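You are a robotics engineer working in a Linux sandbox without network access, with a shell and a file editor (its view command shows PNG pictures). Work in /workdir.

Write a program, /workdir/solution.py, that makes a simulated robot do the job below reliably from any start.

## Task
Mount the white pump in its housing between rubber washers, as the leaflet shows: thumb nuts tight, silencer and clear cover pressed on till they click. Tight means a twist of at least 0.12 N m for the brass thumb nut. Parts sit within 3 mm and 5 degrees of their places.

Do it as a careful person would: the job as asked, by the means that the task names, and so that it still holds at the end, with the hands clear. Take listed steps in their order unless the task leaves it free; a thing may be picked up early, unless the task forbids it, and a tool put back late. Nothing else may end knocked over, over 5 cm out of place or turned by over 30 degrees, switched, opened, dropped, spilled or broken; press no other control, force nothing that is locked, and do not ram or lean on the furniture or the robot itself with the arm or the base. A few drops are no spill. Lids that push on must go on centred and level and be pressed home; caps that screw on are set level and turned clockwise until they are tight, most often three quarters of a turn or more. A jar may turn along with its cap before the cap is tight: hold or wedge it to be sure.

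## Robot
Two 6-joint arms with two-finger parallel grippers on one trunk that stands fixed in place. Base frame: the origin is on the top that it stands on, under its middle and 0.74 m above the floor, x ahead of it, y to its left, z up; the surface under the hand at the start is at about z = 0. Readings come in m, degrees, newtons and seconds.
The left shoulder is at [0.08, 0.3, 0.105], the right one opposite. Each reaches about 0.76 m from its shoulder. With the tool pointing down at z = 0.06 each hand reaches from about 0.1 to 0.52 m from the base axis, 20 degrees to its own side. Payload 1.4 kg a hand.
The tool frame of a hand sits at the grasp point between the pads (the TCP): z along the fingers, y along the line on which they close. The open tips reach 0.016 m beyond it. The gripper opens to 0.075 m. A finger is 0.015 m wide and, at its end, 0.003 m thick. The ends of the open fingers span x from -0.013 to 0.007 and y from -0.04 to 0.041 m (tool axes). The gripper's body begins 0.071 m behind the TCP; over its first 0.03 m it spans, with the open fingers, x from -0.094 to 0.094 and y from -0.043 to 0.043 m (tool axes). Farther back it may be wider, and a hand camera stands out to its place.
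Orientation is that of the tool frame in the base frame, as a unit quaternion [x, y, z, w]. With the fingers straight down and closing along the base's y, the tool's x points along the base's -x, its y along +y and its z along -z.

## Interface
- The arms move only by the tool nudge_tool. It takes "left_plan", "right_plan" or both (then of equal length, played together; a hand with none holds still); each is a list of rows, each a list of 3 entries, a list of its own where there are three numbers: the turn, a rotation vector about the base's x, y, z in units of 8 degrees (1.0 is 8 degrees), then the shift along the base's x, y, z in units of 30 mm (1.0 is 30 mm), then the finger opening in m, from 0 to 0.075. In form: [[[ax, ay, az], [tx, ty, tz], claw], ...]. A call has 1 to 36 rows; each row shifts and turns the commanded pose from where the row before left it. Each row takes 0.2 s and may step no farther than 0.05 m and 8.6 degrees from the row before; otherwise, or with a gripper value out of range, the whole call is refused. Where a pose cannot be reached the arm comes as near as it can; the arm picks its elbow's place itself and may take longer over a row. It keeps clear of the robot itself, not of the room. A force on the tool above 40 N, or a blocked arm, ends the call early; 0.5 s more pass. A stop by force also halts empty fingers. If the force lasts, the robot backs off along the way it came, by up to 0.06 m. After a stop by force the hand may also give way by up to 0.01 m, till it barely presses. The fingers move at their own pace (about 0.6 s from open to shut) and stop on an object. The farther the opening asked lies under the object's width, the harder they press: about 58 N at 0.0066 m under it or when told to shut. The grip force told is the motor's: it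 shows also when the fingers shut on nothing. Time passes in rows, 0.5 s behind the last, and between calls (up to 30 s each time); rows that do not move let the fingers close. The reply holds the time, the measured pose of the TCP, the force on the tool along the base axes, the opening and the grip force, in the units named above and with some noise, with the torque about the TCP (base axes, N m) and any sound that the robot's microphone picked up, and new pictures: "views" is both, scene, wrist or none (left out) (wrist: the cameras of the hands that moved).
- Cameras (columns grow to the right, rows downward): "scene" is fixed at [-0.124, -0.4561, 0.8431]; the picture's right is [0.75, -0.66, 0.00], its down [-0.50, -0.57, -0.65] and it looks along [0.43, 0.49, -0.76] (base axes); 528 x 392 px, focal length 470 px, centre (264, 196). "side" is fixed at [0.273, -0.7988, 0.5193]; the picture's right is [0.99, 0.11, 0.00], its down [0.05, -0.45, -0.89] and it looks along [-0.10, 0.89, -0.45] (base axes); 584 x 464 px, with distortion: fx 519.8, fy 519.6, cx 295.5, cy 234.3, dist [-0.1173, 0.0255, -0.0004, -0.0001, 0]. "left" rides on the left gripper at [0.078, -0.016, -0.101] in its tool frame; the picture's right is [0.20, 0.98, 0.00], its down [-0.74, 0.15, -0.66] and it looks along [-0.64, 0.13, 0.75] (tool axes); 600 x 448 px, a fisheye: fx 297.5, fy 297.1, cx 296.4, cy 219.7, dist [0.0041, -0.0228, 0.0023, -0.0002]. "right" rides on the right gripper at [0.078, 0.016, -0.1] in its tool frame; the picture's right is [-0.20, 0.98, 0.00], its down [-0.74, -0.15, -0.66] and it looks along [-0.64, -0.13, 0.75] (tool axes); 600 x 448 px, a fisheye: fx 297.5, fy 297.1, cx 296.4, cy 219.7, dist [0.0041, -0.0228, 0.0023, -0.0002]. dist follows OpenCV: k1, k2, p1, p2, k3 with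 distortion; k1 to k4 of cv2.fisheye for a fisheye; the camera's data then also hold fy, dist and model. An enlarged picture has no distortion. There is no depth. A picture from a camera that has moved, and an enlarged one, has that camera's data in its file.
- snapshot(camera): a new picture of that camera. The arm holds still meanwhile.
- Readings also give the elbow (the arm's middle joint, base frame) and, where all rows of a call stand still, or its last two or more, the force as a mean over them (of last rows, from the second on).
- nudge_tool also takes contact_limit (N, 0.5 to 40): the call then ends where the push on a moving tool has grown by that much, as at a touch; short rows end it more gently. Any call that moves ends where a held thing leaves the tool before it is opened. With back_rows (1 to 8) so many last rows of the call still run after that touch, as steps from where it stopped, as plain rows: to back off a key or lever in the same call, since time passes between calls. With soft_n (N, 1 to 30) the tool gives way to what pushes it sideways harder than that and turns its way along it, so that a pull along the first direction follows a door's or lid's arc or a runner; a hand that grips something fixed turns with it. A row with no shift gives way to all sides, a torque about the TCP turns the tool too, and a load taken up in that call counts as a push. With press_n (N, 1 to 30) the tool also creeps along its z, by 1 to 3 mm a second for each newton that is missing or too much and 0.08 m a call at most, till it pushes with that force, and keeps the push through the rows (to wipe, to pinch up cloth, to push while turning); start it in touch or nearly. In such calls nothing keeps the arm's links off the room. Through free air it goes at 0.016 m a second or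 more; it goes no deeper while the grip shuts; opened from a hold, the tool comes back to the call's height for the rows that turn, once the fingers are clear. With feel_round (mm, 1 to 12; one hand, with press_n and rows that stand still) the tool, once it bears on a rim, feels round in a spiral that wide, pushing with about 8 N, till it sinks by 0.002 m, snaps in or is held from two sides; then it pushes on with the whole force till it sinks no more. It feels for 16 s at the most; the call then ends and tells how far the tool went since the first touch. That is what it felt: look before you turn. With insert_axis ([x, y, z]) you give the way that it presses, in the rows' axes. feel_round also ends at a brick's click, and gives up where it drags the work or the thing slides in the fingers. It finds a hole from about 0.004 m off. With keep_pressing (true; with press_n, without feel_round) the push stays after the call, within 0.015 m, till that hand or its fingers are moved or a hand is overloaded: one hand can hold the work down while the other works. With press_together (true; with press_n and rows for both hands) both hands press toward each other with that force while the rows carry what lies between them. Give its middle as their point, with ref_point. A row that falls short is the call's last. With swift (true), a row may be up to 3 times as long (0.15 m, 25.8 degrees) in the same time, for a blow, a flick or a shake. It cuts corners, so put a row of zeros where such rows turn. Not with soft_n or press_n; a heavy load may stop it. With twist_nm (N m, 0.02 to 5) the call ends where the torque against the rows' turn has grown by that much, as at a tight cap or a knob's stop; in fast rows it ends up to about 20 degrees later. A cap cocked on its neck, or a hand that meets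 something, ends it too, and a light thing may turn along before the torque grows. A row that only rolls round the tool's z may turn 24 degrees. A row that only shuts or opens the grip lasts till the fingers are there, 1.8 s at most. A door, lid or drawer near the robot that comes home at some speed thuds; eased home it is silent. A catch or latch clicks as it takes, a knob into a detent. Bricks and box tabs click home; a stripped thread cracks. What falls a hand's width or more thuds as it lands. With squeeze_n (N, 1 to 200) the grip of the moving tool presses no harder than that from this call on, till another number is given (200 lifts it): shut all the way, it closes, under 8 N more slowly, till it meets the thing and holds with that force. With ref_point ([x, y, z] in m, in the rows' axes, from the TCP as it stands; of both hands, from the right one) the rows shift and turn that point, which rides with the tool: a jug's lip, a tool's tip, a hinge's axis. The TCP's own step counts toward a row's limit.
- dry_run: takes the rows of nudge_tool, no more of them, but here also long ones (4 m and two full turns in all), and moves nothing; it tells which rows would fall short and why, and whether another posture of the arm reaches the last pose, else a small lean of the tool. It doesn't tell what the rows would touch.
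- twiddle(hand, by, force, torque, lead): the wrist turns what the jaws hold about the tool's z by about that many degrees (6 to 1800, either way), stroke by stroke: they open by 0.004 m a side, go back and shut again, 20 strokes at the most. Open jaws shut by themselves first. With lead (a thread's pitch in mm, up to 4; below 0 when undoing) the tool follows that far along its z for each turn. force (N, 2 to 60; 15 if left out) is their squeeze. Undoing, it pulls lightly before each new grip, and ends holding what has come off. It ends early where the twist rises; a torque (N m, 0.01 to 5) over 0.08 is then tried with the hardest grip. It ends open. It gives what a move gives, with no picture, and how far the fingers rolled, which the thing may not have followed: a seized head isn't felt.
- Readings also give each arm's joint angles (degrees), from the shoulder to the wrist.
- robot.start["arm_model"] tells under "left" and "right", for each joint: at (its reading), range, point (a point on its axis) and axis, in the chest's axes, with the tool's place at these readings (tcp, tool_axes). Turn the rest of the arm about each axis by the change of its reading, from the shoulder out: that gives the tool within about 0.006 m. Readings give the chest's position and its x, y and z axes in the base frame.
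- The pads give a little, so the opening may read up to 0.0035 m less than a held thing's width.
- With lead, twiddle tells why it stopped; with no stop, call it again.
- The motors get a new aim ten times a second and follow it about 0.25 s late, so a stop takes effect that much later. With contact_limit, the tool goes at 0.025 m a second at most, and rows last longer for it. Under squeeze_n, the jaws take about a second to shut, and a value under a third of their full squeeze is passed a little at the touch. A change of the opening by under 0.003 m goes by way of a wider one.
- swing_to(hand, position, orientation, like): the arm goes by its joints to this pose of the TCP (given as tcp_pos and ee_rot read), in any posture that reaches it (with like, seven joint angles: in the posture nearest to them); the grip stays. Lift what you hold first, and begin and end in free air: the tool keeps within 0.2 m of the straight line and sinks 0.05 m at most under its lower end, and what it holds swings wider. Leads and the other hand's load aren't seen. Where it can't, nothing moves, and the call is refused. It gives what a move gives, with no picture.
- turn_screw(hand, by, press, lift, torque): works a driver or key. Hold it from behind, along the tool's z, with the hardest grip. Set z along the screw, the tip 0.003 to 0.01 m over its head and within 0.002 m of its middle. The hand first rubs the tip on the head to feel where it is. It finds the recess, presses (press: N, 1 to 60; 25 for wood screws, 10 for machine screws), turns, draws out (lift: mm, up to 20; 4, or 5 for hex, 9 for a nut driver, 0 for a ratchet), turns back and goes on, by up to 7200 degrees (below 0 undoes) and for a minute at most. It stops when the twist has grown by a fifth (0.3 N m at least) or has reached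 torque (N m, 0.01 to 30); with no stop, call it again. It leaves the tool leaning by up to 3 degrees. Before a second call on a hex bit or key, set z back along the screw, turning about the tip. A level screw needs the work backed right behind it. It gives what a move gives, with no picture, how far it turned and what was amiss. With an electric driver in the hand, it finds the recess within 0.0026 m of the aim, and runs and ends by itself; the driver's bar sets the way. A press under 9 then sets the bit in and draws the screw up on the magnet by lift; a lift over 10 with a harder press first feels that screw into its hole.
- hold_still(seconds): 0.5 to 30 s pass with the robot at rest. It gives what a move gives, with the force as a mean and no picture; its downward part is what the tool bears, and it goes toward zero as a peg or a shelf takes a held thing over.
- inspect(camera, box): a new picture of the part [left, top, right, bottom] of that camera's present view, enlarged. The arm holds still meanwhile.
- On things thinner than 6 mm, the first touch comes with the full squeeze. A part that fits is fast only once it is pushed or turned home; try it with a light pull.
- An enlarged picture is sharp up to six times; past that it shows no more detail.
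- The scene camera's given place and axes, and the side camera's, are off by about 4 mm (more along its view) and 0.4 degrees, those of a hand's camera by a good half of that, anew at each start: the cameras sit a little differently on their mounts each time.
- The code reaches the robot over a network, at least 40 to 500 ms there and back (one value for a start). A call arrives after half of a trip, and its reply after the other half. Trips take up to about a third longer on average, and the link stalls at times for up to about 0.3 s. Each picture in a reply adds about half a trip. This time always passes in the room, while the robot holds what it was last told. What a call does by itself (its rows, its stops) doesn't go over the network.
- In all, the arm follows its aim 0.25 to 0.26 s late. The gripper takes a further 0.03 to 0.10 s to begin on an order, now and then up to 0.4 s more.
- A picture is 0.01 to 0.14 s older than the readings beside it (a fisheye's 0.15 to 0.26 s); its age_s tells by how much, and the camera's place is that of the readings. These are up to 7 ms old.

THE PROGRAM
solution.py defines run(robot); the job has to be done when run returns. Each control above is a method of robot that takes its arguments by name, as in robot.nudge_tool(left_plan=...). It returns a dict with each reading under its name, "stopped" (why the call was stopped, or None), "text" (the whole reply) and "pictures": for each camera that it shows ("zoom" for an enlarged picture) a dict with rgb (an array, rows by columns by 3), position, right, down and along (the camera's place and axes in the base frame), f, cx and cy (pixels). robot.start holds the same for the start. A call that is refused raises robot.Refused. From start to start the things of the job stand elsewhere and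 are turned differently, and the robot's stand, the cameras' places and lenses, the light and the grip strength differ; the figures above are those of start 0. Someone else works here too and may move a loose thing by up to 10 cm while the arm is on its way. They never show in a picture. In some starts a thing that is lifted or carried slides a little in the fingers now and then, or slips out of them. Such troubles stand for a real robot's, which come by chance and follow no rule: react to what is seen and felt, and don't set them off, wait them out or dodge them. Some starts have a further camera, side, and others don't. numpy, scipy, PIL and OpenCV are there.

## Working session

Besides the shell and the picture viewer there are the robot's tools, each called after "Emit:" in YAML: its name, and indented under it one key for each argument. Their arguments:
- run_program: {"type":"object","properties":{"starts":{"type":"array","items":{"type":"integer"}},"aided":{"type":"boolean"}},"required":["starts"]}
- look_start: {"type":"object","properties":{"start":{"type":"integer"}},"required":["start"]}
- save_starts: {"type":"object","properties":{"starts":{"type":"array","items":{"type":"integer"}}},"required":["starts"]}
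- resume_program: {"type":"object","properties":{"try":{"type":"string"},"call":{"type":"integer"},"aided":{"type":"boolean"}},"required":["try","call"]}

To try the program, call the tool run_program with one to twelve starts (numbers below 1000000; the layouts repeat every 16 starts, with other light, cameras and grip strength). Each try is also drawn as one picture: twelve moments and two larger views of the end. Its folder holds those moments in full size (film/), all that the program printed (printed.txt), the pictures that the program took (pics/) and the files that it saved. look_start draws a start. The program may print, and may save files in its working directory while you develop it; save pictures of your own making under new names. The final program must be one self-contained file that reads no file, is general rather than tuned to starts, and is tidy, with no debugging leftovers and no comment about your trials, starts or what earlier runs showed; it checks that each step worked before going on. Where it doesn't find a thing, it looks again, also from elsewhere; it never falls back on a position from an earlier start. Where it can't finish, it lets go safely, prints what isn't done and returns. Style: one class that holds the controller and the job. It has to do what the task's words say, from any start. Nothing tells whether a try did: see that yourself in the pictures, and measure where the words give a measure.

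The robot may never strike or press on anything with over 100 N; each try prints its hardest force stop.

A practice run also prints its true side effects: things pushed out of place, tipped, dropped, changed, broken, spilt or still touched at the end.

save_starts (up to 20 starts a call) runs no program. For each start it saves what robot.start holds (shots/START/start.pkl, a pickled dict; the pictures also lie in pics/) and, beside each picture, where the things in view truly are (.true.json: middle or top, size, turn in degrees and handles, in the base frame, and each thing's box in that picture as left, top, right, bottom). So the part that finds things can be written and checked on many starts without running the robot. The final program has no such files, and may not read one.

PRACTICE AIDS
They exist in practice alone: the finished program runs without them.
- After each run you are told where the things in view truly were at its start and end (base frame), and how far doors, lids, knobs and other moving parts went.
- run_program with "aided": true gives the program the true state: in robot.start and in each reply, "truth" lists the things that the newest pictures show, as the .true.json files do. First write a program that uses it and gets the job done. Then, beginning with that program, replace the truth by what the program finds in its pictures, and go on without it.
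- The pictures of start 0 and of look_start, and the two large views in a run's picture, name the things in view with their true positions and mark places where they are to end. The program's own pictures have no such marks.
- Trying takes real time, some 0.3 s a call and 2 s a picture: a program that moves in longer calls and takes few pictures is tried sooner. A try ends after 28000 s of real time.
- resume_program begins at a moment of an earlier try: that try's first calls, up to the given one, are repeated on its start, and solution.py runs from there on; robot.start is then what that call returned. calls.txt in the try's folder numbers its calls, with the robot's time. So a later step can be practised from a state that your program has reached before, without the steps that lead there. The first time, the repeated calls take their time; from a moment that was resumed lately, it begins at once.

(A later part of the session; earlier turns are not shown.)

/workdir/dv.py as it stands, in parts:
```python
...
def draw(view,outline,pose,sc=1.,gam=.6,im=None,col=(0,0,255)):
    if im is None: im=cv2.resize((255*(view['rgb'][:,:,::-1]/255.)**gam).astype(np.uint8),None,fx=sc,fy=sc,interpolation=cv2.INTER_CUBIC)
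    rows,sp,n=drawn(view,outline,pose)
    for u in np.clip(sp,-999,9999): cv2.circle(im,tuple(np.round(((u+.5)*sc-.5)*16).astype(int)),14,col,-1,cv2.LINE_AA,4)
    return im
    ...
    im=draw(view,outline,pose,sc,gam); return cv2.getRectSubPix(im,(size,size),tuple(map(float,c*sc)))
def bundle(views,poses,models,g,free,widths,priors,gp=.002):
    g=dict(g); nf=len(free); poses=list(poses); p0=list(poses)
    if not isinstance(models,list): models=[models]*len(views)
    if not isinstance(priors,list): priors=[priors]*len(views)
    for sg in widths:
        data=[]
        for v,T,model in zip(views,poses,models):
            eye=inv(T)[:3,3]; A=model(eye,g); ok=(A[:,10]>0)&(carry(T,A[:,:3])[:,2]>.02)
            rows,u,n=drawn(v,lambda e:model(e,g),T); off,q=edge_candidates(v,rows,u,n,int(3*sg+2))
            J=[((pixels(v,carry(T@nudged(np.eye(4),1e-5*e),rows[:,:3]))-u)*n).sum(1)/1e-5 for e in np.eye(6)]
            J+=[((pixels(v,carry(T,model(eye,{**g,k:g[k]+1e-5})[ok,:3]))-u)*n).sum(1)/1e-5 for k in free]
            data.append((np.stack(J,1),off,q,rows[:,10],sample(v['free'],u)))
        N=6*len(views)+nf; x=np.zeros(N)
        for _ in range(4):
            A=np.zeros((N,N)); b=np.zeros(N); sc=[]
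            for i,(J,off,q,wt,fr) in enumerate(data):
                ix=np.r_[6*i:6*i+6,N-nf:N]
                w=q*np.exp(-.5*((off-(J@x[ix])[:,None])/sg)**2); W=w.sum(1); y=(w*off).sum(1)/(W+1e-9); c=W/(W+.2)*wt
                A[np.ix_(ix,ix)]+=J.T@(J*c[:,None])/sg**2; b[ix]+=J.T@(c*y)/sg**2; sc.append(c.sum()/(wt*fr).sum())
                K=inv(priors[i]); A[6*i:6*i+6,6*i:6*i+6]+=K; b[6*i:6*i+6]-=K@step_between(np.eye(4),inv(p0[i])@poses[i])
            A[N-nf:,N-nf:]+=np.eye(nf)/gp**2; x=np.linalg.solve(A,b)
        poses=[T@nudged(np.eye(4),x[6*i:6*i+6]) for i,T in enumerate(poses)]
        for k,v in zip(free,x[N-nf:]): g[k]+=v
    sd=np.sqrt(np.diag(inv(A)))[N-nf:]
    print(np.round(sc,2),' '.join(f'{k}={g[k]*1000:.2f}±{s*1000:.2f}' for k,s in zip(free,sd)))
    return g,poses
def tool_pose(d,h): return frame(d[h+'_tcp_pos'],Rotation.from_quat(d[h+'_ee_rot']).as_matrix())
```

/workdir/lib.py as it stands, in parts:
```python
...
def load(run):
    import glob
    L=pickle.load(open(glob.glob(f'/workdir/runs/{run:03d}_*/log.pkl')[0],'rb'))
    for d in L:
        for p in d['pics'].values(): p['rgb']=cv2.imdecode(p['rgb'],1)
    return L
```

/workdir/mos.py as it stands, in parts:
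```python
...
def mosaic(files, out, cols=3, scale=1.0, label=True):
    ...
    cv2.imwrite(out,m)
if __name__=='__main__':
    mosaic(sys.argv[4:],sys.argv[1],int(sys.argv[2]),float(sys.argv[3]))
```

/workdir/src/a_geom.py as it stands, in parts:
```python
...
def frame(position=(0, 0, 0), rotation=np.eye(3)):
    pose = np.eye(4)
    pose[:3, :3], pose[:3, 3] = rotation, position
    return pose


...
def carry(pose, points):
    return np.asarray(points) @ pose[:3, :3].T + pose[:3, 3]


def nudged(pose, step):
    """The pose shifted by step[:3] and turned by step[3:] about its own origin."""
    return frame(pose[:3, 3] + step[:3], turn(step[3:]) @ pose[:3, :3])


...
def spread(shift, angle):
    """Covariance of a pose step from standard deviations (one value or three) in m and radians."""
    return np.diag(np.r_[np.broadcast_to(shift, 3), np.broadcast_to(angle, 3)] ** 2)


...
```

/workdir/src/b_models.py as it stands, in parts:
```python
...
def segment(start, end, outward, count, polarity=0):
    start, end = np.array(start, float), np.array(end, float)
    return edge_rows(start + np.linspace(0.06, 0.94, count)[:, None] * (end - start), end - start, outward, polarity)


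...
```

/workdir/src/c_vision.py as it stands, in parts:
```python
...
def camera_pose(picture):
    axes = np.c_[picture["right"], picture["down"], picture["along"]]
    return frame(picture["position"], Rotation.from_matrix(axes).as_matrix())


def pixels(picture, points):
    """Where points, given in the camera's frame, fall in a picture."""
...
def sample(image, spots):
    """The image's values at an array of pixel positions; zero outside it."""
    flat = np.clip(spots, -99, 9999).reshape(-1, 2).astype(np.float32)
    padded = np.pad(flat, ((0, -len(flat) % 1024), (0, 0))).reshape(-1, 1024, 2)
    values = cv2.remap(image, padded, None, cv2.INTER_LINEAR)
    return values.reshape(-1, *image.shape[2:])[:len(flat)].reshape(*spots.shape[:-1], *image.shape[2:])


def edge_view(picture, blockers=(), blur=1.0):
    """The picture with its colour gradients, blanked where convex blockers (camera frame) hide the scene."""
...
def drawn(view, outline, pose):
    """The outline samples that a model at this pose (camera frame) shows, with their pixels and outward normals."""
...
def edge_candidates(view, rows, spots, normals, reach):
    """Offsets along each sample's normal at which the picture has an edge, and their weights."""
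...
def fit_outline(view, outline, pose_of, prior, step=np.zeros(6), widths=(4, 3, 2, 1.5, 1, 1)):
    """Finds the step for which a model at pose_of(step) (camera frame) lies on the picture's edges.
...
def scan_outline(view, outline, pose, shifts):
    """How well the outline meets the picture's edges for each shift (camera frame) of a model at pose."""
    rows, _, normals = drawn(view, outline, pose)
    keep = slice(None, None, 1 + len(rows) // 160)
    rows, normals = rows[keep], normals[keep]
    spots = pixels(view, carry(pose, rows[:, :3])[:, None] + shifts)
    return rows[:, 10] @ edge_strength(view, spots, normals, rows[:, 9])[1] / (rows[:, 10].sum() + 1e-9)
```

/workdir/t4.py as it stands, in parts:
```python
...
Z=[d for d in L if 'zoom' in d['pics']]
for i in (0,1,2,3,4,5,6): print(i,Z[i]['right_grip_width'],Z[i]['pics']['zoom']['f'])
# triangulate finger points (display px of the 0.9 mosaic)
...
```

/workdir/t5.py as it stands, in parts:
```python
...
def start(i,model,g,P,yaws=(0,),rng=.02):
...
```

View /workdir/tmp/m.png

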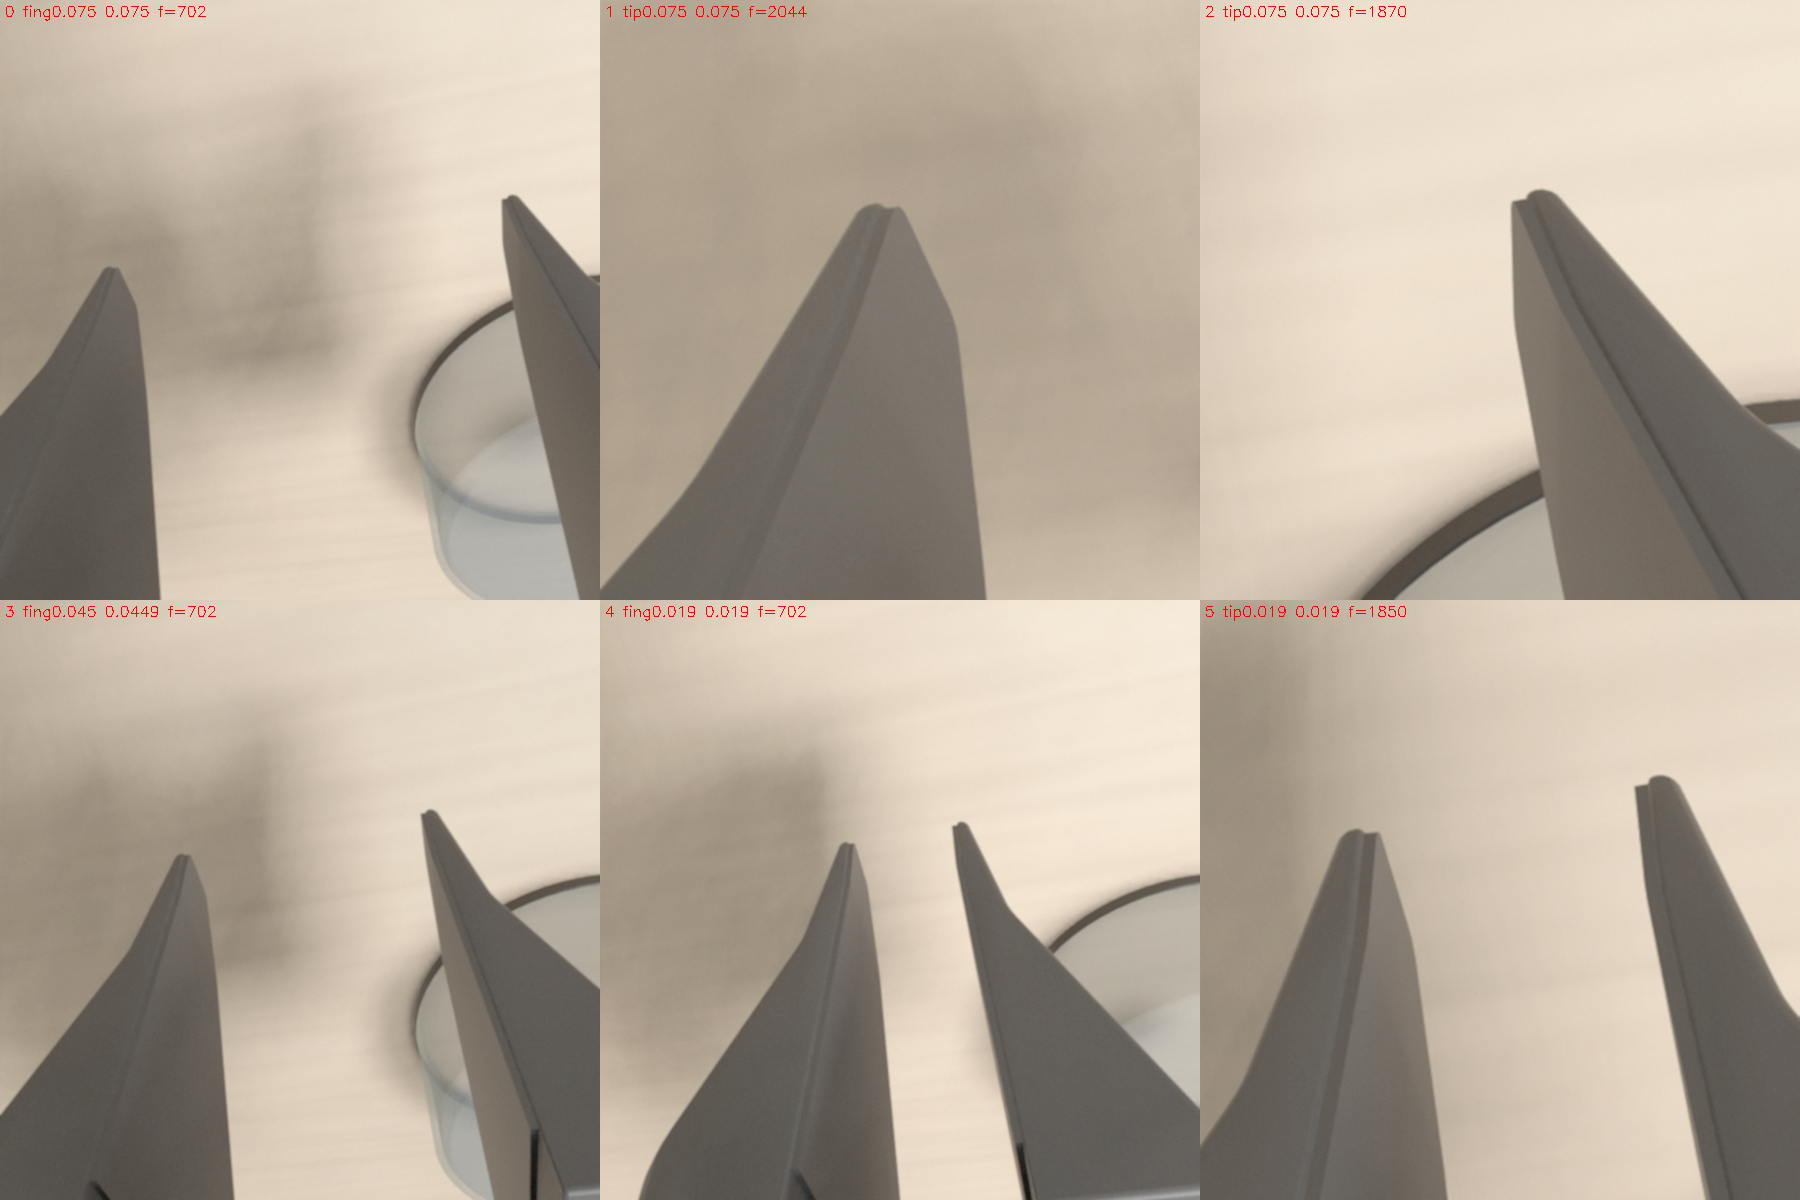

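View /workdir/shots/0/pics/000_right.png

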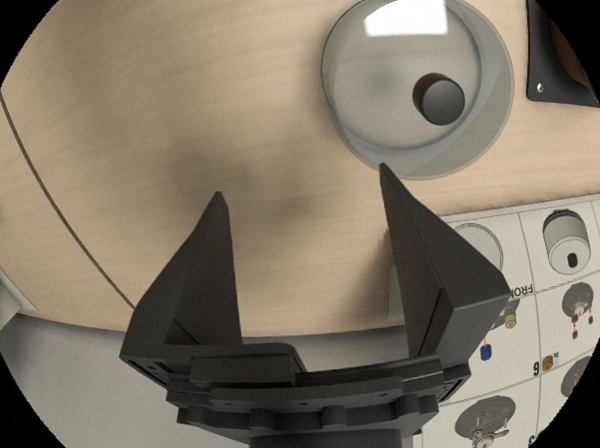

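```bash
cd /workdir; python - <<'E'
s=open('dv.py').read()
a=s.index('def bundle'); b=s.index('def tool_pose')
s=s[:a]+'''def bundle(views,poses,models,g,free,widths,priors,gp=.002,group=None):
    g=dict(g); nf=len(free); p0=list(poses); group=group or list(range(len(views))); ng=max(group)+1
    if not isinstance(models,list): models=[models]*len(views)
    if not isinstance(priors,list): priors=[priors]*ng
    st=np.zeros((ng,6))
    for sg in widths:
        data=[]; poses=[T@nudged(np.eye(4),st[k]) for T,k in zip(p0,group)]
        for v,T,model in zip(views,poses,models):
            eye=inv(T)[:3,3]; A=model(eye,g); ok=(A[:,10]>0)&(carry(T,A[:,:3])[:,2]>.02)
            rows,u,n=drawn(v,lambda e:model(e,g),T); off,q=edge_candidates(v,rows,u,n,int(3*sg+2))
            J=[((pixels(v,carry(T@nudged(np.eye(4),1e-5*e),rows[:,:3]))-u)*n).sum(1)/1e-5 for e in np.eye(6)]
            J+=[((pixels(v,carry(T,model(eye,{**g,k:g[k]+1e-5})[ok,:3]))-u)*n).sum(1)/1e-5 for k in free]
            data.append((np.stack(J,1),off,q,rows[:,10],sample(v['free'],u)))
        N=6*ng+nf; x=np.zeros(N)
        for _ in range(4):
            A=np.zeros((N,N)); b=np.zeros(N); sc=[]
            for i,(J,off,q,wt,fr) in zip(group,data):
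                ix=np.r_[6*i:6*i+6,N-nf:N]
                w=q*np.exp(-.5*((off-(J@x[ix])[:,None])/sg)**2); W=w.sum(1); y=(w*off).sum(1)/(W+1e-9); c=W/(W+.2)*wt
                A[np.ix_(ix,ix)]+=J.T@(J*c[:,None])/sg**2; b[ix]+=J.T@(c*y)/sg**2; sc.append(c.sum()/(wt*fr).sum())
            for i in range(ng):
                K=inv(priors[i]); A[6*i:6*i+6,6*i:6*i+6]+=K; b[6*i:6*i+6]-=K@st[i]
            A[N-nf:,N-nf:]+=np.eye(nf)/gp**2; x=np.linalg.solve(A,b)
        st+=x[:6*ng].reshape(-1,6)
        for k,v in zip(free,x[N-nf:]): g[k]+=v
    sd=np.sqrt(np.diag(inv(A)))[N-nf:]; bundle.steps=st
    print(np.round(sc,2),' '.join(f'{k}={g[k]*1000:.2f}±{s*1000:.2f}' for k,s in zip(free,sd)))
    return g,[T@nudged(np.eye(4),st[k]) for T,k in zip(p0,group)]
'''+s[b:]
open('dv.py','w').write(s)
E
python t4.py 2>&1 | tail -6
cat > t6.py <<'E'
from dv import *
L=load(7); Z=[d for d in L if 'zoom' in d['pics']]
def fing(e,g,w):
    V={k:np.array([g[k+'x'],g[k+'y'],g[k+'z']]) for k in 'ABCTKSD'}; rows=[]
    for s in(-1,1):
        P={k:(v+[0,w/2,0])*[1,s,1] for k,v in V.items()}; Y=np.array([0,s,0.])
        seen=s*e[1]<w/2
        r=[segment(P['T'],P['K'],Y,12,1),segment(P['K'],P['S'],Y,14,1),segment(P['A'],P['T'],UP,3,1)]
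        i=np.vstack([segment(P['A'],P['B'],-Y,6,1),segment(P['B'],P['C'],-Y,10,1),segment(P['C'],P['D'],-Y,12,1)]); i[:,10]*=seen
        rows+=r+[i]
    return np.vstack(rows)
g={}
for k,v in dict(A=(5.7,0,12.8),B=(-3.8,0,12),C=(-11,0,-10),D=(-22,0,-45),T=(5.9,2.3,13),K=(7.5,6.5,-15),S=(23,13,-55)).items():
    for a,x in zip('xyz',v): g[k+a]=x*MM
if __name__=='__main__':
    ims=[];views=[];poses=[];models=[];group=[]
    for i in range(14):
        d=Z[i]; h=d['cam']; p=d['pics']['zoom']; w=d[h+'_grip_width']
        views.append(edge_view(p)); poses.append(inv(camera_pose(p))@tool_pose(d,h)); models.append(lambda e,g,w=w:fing(e,g,w)); group.append(int(h=='left'))
    ims=[draw(v,lambda e:m(e,g),T) for v,m,T in zip(views,models,poses)]
    mosaic([ims[i] for i in (0,3,5,7,10,12)],'tmp/m.png',3,.8)
E
python t6.py
```

```text
6 0.0 702.0
near pad corner [ 5.67  0.05 12.8  -1.67] 0.24
far pad corner [-3.82 -0.52 11.12 -1.72] 0.57
knee [  7.49   6.54 -15.59  -2.49] 0.62
shoulder [ 28.2   15.08 -68.    -8.59] 1.46
padedge far [  78.38  -37.5  -101.31  -16.69] 0.0
```

View /workdir/tmp/m.png

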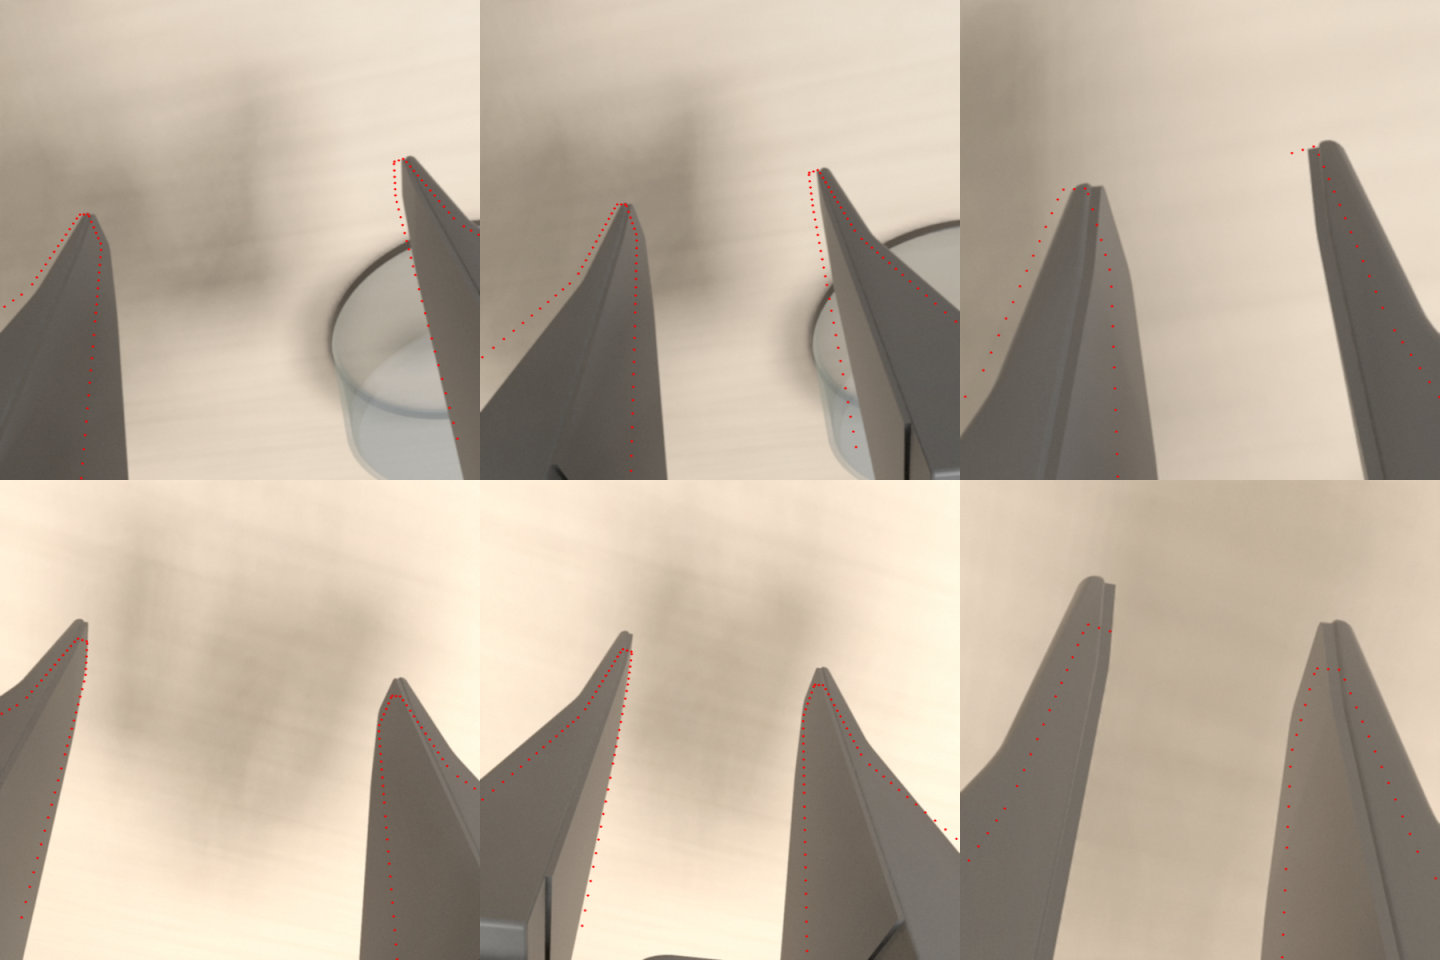

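```bash
cd /workdir; cat > t7.py <<'E'
from t6 import *
views=[];poses=[];models=[];group=[]
off={'right':[0,.0017,0],'left':[.002,0,.002]}
for i in range(14):
    d=Z[i]; h=d['cam']; p=d['pics']['zoom']; w=d[h+'_grip_width']
    if w<.01: continue
    views.append(edge_view(p,blur=1.5)); poses.append(inv(camera_pose(p))@tool_pose(d,h)@frame(off[h])); models.append(lambda e,g,w=w:fing(e,g,w)); group.append(int(h=='left'))
g.update(Sx=.018,Sy=.013,Dx=-.032,Cx=-.014)
free=[k for k in g if k not in('Ay','By','Cy','Dy','Cz','Dz','Sz')]
pr=spread(.0025,.25*DEG)
g,ps=bundle(views,poses,models,g,free,(14,12,10,8,6,5,4,3,3,2,2,1.5,1.5,1,1),pr,group=group); print(np.round(bundle.steps*1000,1))
ims=[draw(v,lambda e:m(e,g),T) for v,m,T in zip(views,models,ps)]
mosaic([ims[i] for i in (0,4,5,6,7,11)],'tmp/m.png',3,.9)
pickle.dump((g,ps),open('tmp/fing.pkl','wb'))
E
python t7.py
```

```text
[0.79 0.83 0.86 0.7  0.87 0.78 0.79 0.82 0.83 0.75 0.89 0.85] Ax=6.06±0.71 Az=9.05±0.49 Bx=-4.56±0.71 Bz=8.94±0.49 Cx=-20.90±0.77 Dx=-37.02±0.75 Tx=6.79±0.70 Ty=2.66±0.03 Tz=9.49±0.51 Kx=6.94±0.70 Ky=7.56±0.04 Kz=-18.74±0.51 Sx=7.50±0.73 Sy=22.15±0.26
[[-0.6  0.1  4.   7.2 -0.9 -3.6]
 [ 0.9 -0.4  4.3  1.3  1.7 -1.5]]
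```

View /workdir/tmp/m.png

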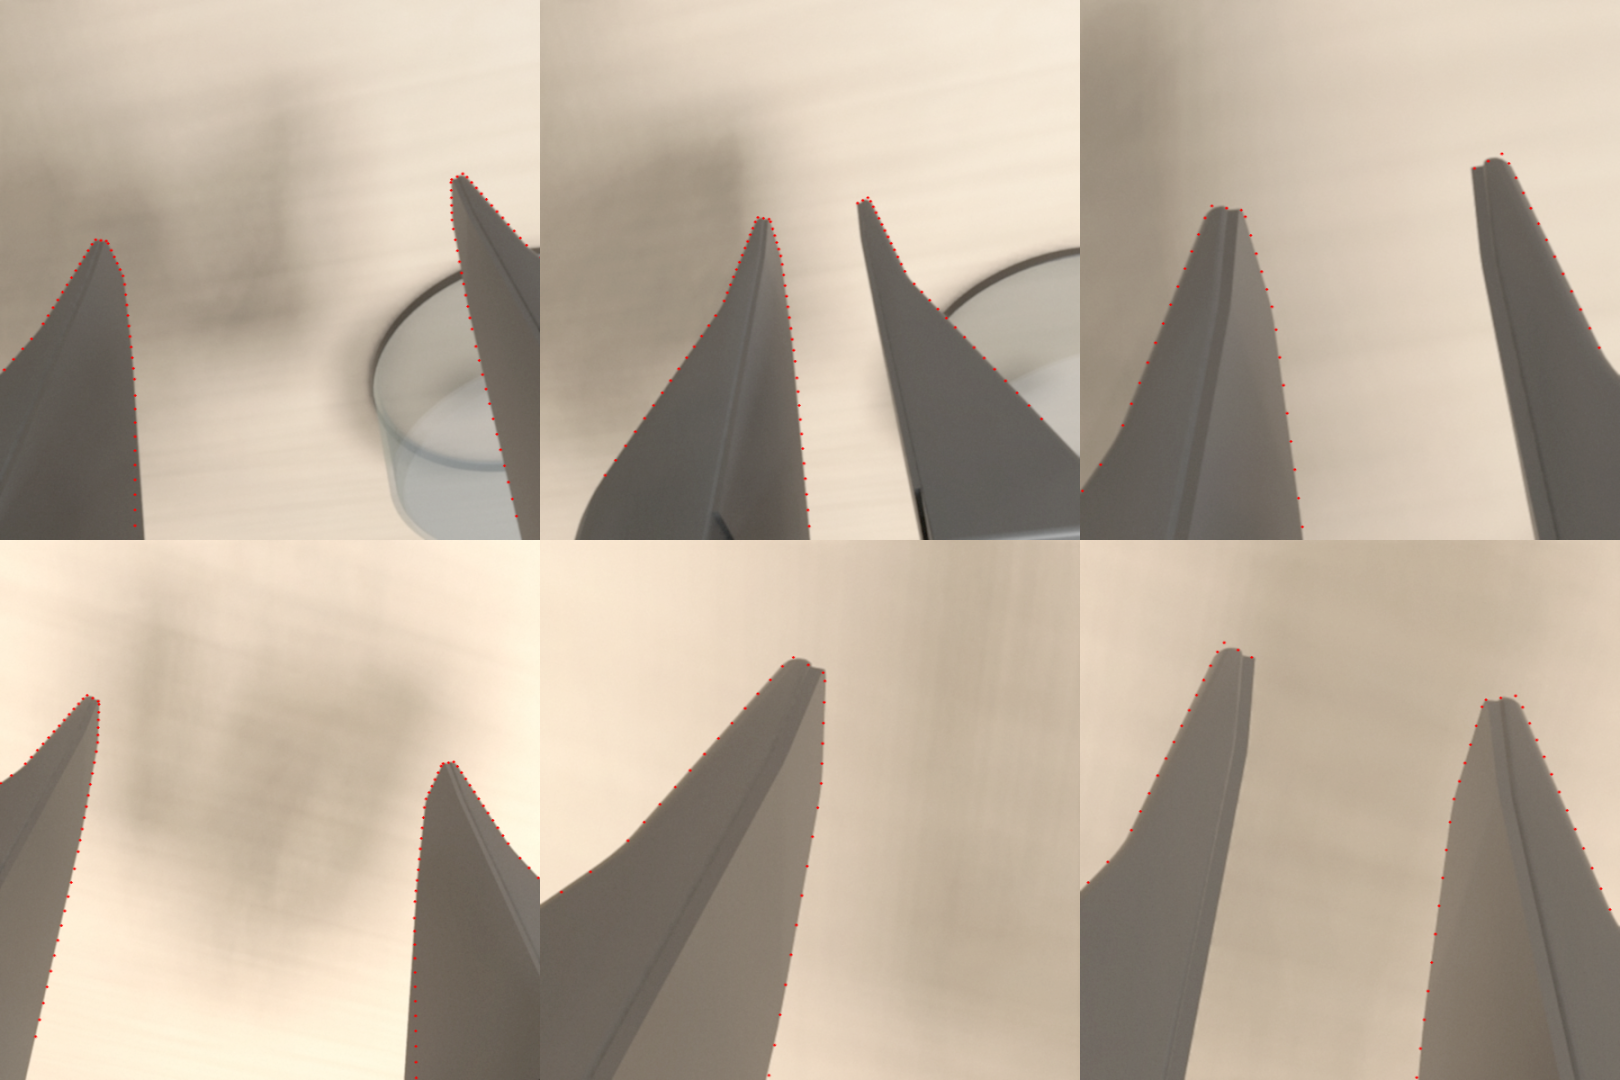

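```bash
cd /workdir; cat > t8.py <<'E'
from t6 import *
g,ps=pickle.load(open('tmp/fing.pkl','rb'))
views=[];poses=[];models=[];group=[]; k=0
for i in range(14):
    d=Z[i]; h=d['cam']; p=d['pics']['zoom']; w=d[h+'_grip_width']
    if w<.01: continue
    views.append(edge_view(p,blur=1.2)); poses.append(inv(camera_pose(p))@tool_pose(d,h)); models.append(lambda e,g,w=w:fing(e,g,w)); group.append(int(h=='left'))
    poses[-1]=ps[k]; k+=1
g.update(Dx=-.05)
free=[k for k in g if k not in('Ay','By','Cy','Dy','Cz','Dz','Sz')]
pr=spread(.0025,.25*DEG)
g,ps=bundle(views,poses,models,g,free,(6,5,4,3,3,2,2,1.5,1.5,1,1,1,1),pr,group=group,gp=.004); print(np.round(bundle.steps*1000,1))
gr=np.stack(np.meshgrid(np.arange(-.012,.012,.0005),np.arange(-.012,.012,.0005),[0]),-1).reshape(-1,3); S=[]; ims=[]
for n in range(16):
    s=pickle.load(open(f'shots/{n}/start.pkl','rb'))
    for h in('left','right'):
        p=s['pictures'][h]; v=edge_view(p); T=inv(camera_pose(p))@tool_pose(s,h); out=lambda e:fing(e,g,s[h+'_grip_width'])
        sc=scan_outline(edge_view(p,blur=2),out,T,gr); x0=np.r_[T[:3,:3].T@gr[sc.argmax()],0,0,0]
        f=fit_outline(v,out,lambda x:T@nudged(np.eye(4),x),spread(.004,.3*DEG),x0,(4,3,2,2,1.5,1,1,.7,.7))
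        print(n,h,round(f.score,2),np.round(f.step*1000,1),np.round(np.sqrt(np.diag(inv(f.information+inv(spread(.004,.3*DEG)))))*1000,2)); S.append(f.step)
        if n<2: ims.append(draw(v,out,T@nudged(np.eye(4),f.step),1.5))
S=np.array(S); print(S.mean(0)*1000,S.std(0)*1000,S[::2].mean(0)*1000); mosaic(ims,'tmp/m.png',2,1)
pickle.dump((g,ps,S.mean(0)),open('tmp/fing2.pkl','wb'))
for k in 'ABCDTKS': print(k,np.round((np.array([g[k+a] for a in 'xyz'])+S.mean(0)[:3]*[1,0,1])*1000,2))
E
python t8.py
```

```text
[0.78 0.83 0.85 0.69 0.87 0.79 0.8  0.81 0.84 0.77 0.89 0.84] Ax=6.03±1.15 Az=6.81±0.53 Bx=-4.46±1.16 Bz=6.74±0.53 Cx=-19.25±1.21 Dx=-36.20±1.19 Tx=6.74±1.15 Ty=2.67±0.03 Tz=7.27±0.55 Kx=6.89±1.15 Ky=7.56±0.04 Kz=-20.92±0.55 Sx=7.41±1.17 Sy=21.25±0.27
[[ 0.  -0.   2.2 -0.1 -0.  -0. ]
 [ 0.  -0.   2.2  0.   0.3 -0.1]]
0 left 0.8 [-0.3 -0.6  6.7  0.9 -1.6 -0. ] [0.2  0.13 0.38 3.12 3.95 4.26]
0 right 0.79 [-0.9  1.1  6.   3.3 -1.2 -1.9] [0.2  0.13 0.39 3.11 4.05 4.36]
1 left 0.8 [-1.   0.9  7.5 -2.2 -0.9  2.3] [0.2  0.13 0.4  3.1  4.07 4.37]
1 right 0.81 [-1.   1.7  8.6  1.8 -1.  -1.2] [0.2  0.12 0.39 3.15 4.01 4.28]
2 left 0.79 [ 3.  -0.4  8.   2.2 -0.4 -0.3] [0.19 0.13 0.39 3.2  4.01 4.32]
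2 right 0.78 [-0.5  1.7  5.7  4.8 -1.  -2.9] [0.2  0.13 0.39 3.11 4.07 4.37]
3 left 0.8 [-5.2 -1.2 11.1  2.1 -1.3  0.3] [0.21 0.13 0.41 3.12 4.15 4.41]
3 right 0.78 [-0.9 -0.9  7.5 -0.1 -0.8 -1. ] [0.2  0.13 0.4  3.12 4.08 4.37]
4 left 0.81 [ 1.3 -0.4  8.1  0.8 -1.9 -0. ] [0.2  0.13 0.39 3.17 3.98 4.3 ]
4 right 0.79 [ 3.2  0.5  6.3 -1.2  0.4  0.5] [0.19 0.13 0.39 3.16 4.   4.32]
5 left 0.8 [ 0.9 -1.4  3.7 -2.  -4.4  1.8] [0.19 0.12 0.37 3.12 3.99 4.3 ]
5 right 0.81 [-1.2  1.5  6.8 -1.5 -2.   0.5] [0.2  0.12 0.39 3.1  4.04 4.34]
6 left 0.81 [-0.2 -0.   8.3 -3.7 -2.1  3.4] [0.2  0.12 0.39 3.14 3.98 4.26]
6 right 0.81 [-1.1  0.2  7.2  0.7 -1.  -0.5] [0.2  0.12 0.39 3.11 4.02 4.28]
7 left 0.81 [-1.5  0.8  8.5 -0.7 -3.6  1.9] [0.2  0.13 0.39 3.12 4.04 4.34]
7 right 0.79 [-3.7  1.2  7.9 -1.4 -1.6 -0.1] [0.21 0.13 0.4  3.11 4.08 4.37]
8 left 0.81 [ 1.   0.1  5.7 -0.3 -2.5  1.2] [0.2  0.12 0.38 3.11 3.98 4.32]
8 right 0.79 [-2.7  0.1 11.9 -2.5 -0.5  0.9] [0.21 0.13 0.42 3.18 4.13 4.38]
9 left 0.81 [-2.6  1.2  8.9  0.5 -2.2  0.1] [0.21 0.12 0.4  3.1  4.06 4.31]
9 right 0.79 [-2.7  0.4  7.6  1.2 -1.9 -2. ] [0.21 0.12 0.4  3.09 4.08 4.33]
10 left 0.79 [-0.3  1.3  5.4  1.  -1.9  0.6] [0.2  0.13 0.39 3.08 4.06 4.37]
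10 right 0.78 [ 1.4  2.8  8.6  0.4 -1.5 -0.9] [0.2  0.13 0.4  3.19 4.03 4.33]
11 left 0.79 [-0.2 -1.   9.4  1.7  1.2 -0.4] [0.2  0.13 0.4  3.17 4.07 4.35]
11 right 0.73 [-2.6  1.2  9.2 -0.9 -0.1 -0.2] [0.22 0.13 0.41 3.13 4.2  4.39]
12 left 0.79 [-0.9  0.7  8.2  2.9 -3.  -0.2] [0.2  0.13 0.4  3.17 4.12 4.37]
12 right 0.81 [-1.   2.2  9.1  0.4 -1.4 -1.4] [0.2  0.13 0.39 3.17 4.02 4.32]
13 left 0.79 [ 2.6 -0.1 10.1 -0.9 -0.7  1.1] [0.2  0.13 0.4  3.2  4.04 4.33]
13 right 0.78 [-4.7  1.9  9.3  4.9 -1.  -3.9] [0.21 0.13 0.41 3.15 4.18 4.4 ]
14 left 0.8 [-0.7 -4.5  8.4  0.6 -0.2  1. ] [0.2  0.13 0.39 3.15 4.05 4.35]
14 right 0.78 [ 0.  -0.6  9.  -0.8 -0.5  0.4] [0.21 0.13 0.41 3.16 4.08 4.36]
15 left 0.82 [-3.4 -1.5  6.7  0.8 -3.1  0.7] [0.2  0.12 0.38 3.07 4.   4.27]
15 right 0.8 [-0.  -1.3  6.8 -2.2  0.2  1.1] [0.2  0.12 0.4  3.1  4.07 4.36]
[-0.81659227  0.24289374  7.88255245  0.33291879 -1.36575493  0.02503542] [1.97439325 1.38979007 1.65953631 1.98051023 1.14331813 1.45493079] [-0.46526266 -0.37494954  7.79332355  0.2291815  -1.78886503  0.83616569]
A [ 5.21  0.   14.69]
B [-5.27  0.   14.62]
C [-20.06   0.    -2.12]
D [-37.02   0.   -37.12]
T [ 5.92  2.67 15.15]
K [  6.07   7.56 -13.04]
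S [  6.59  21.25 -47.12]
```

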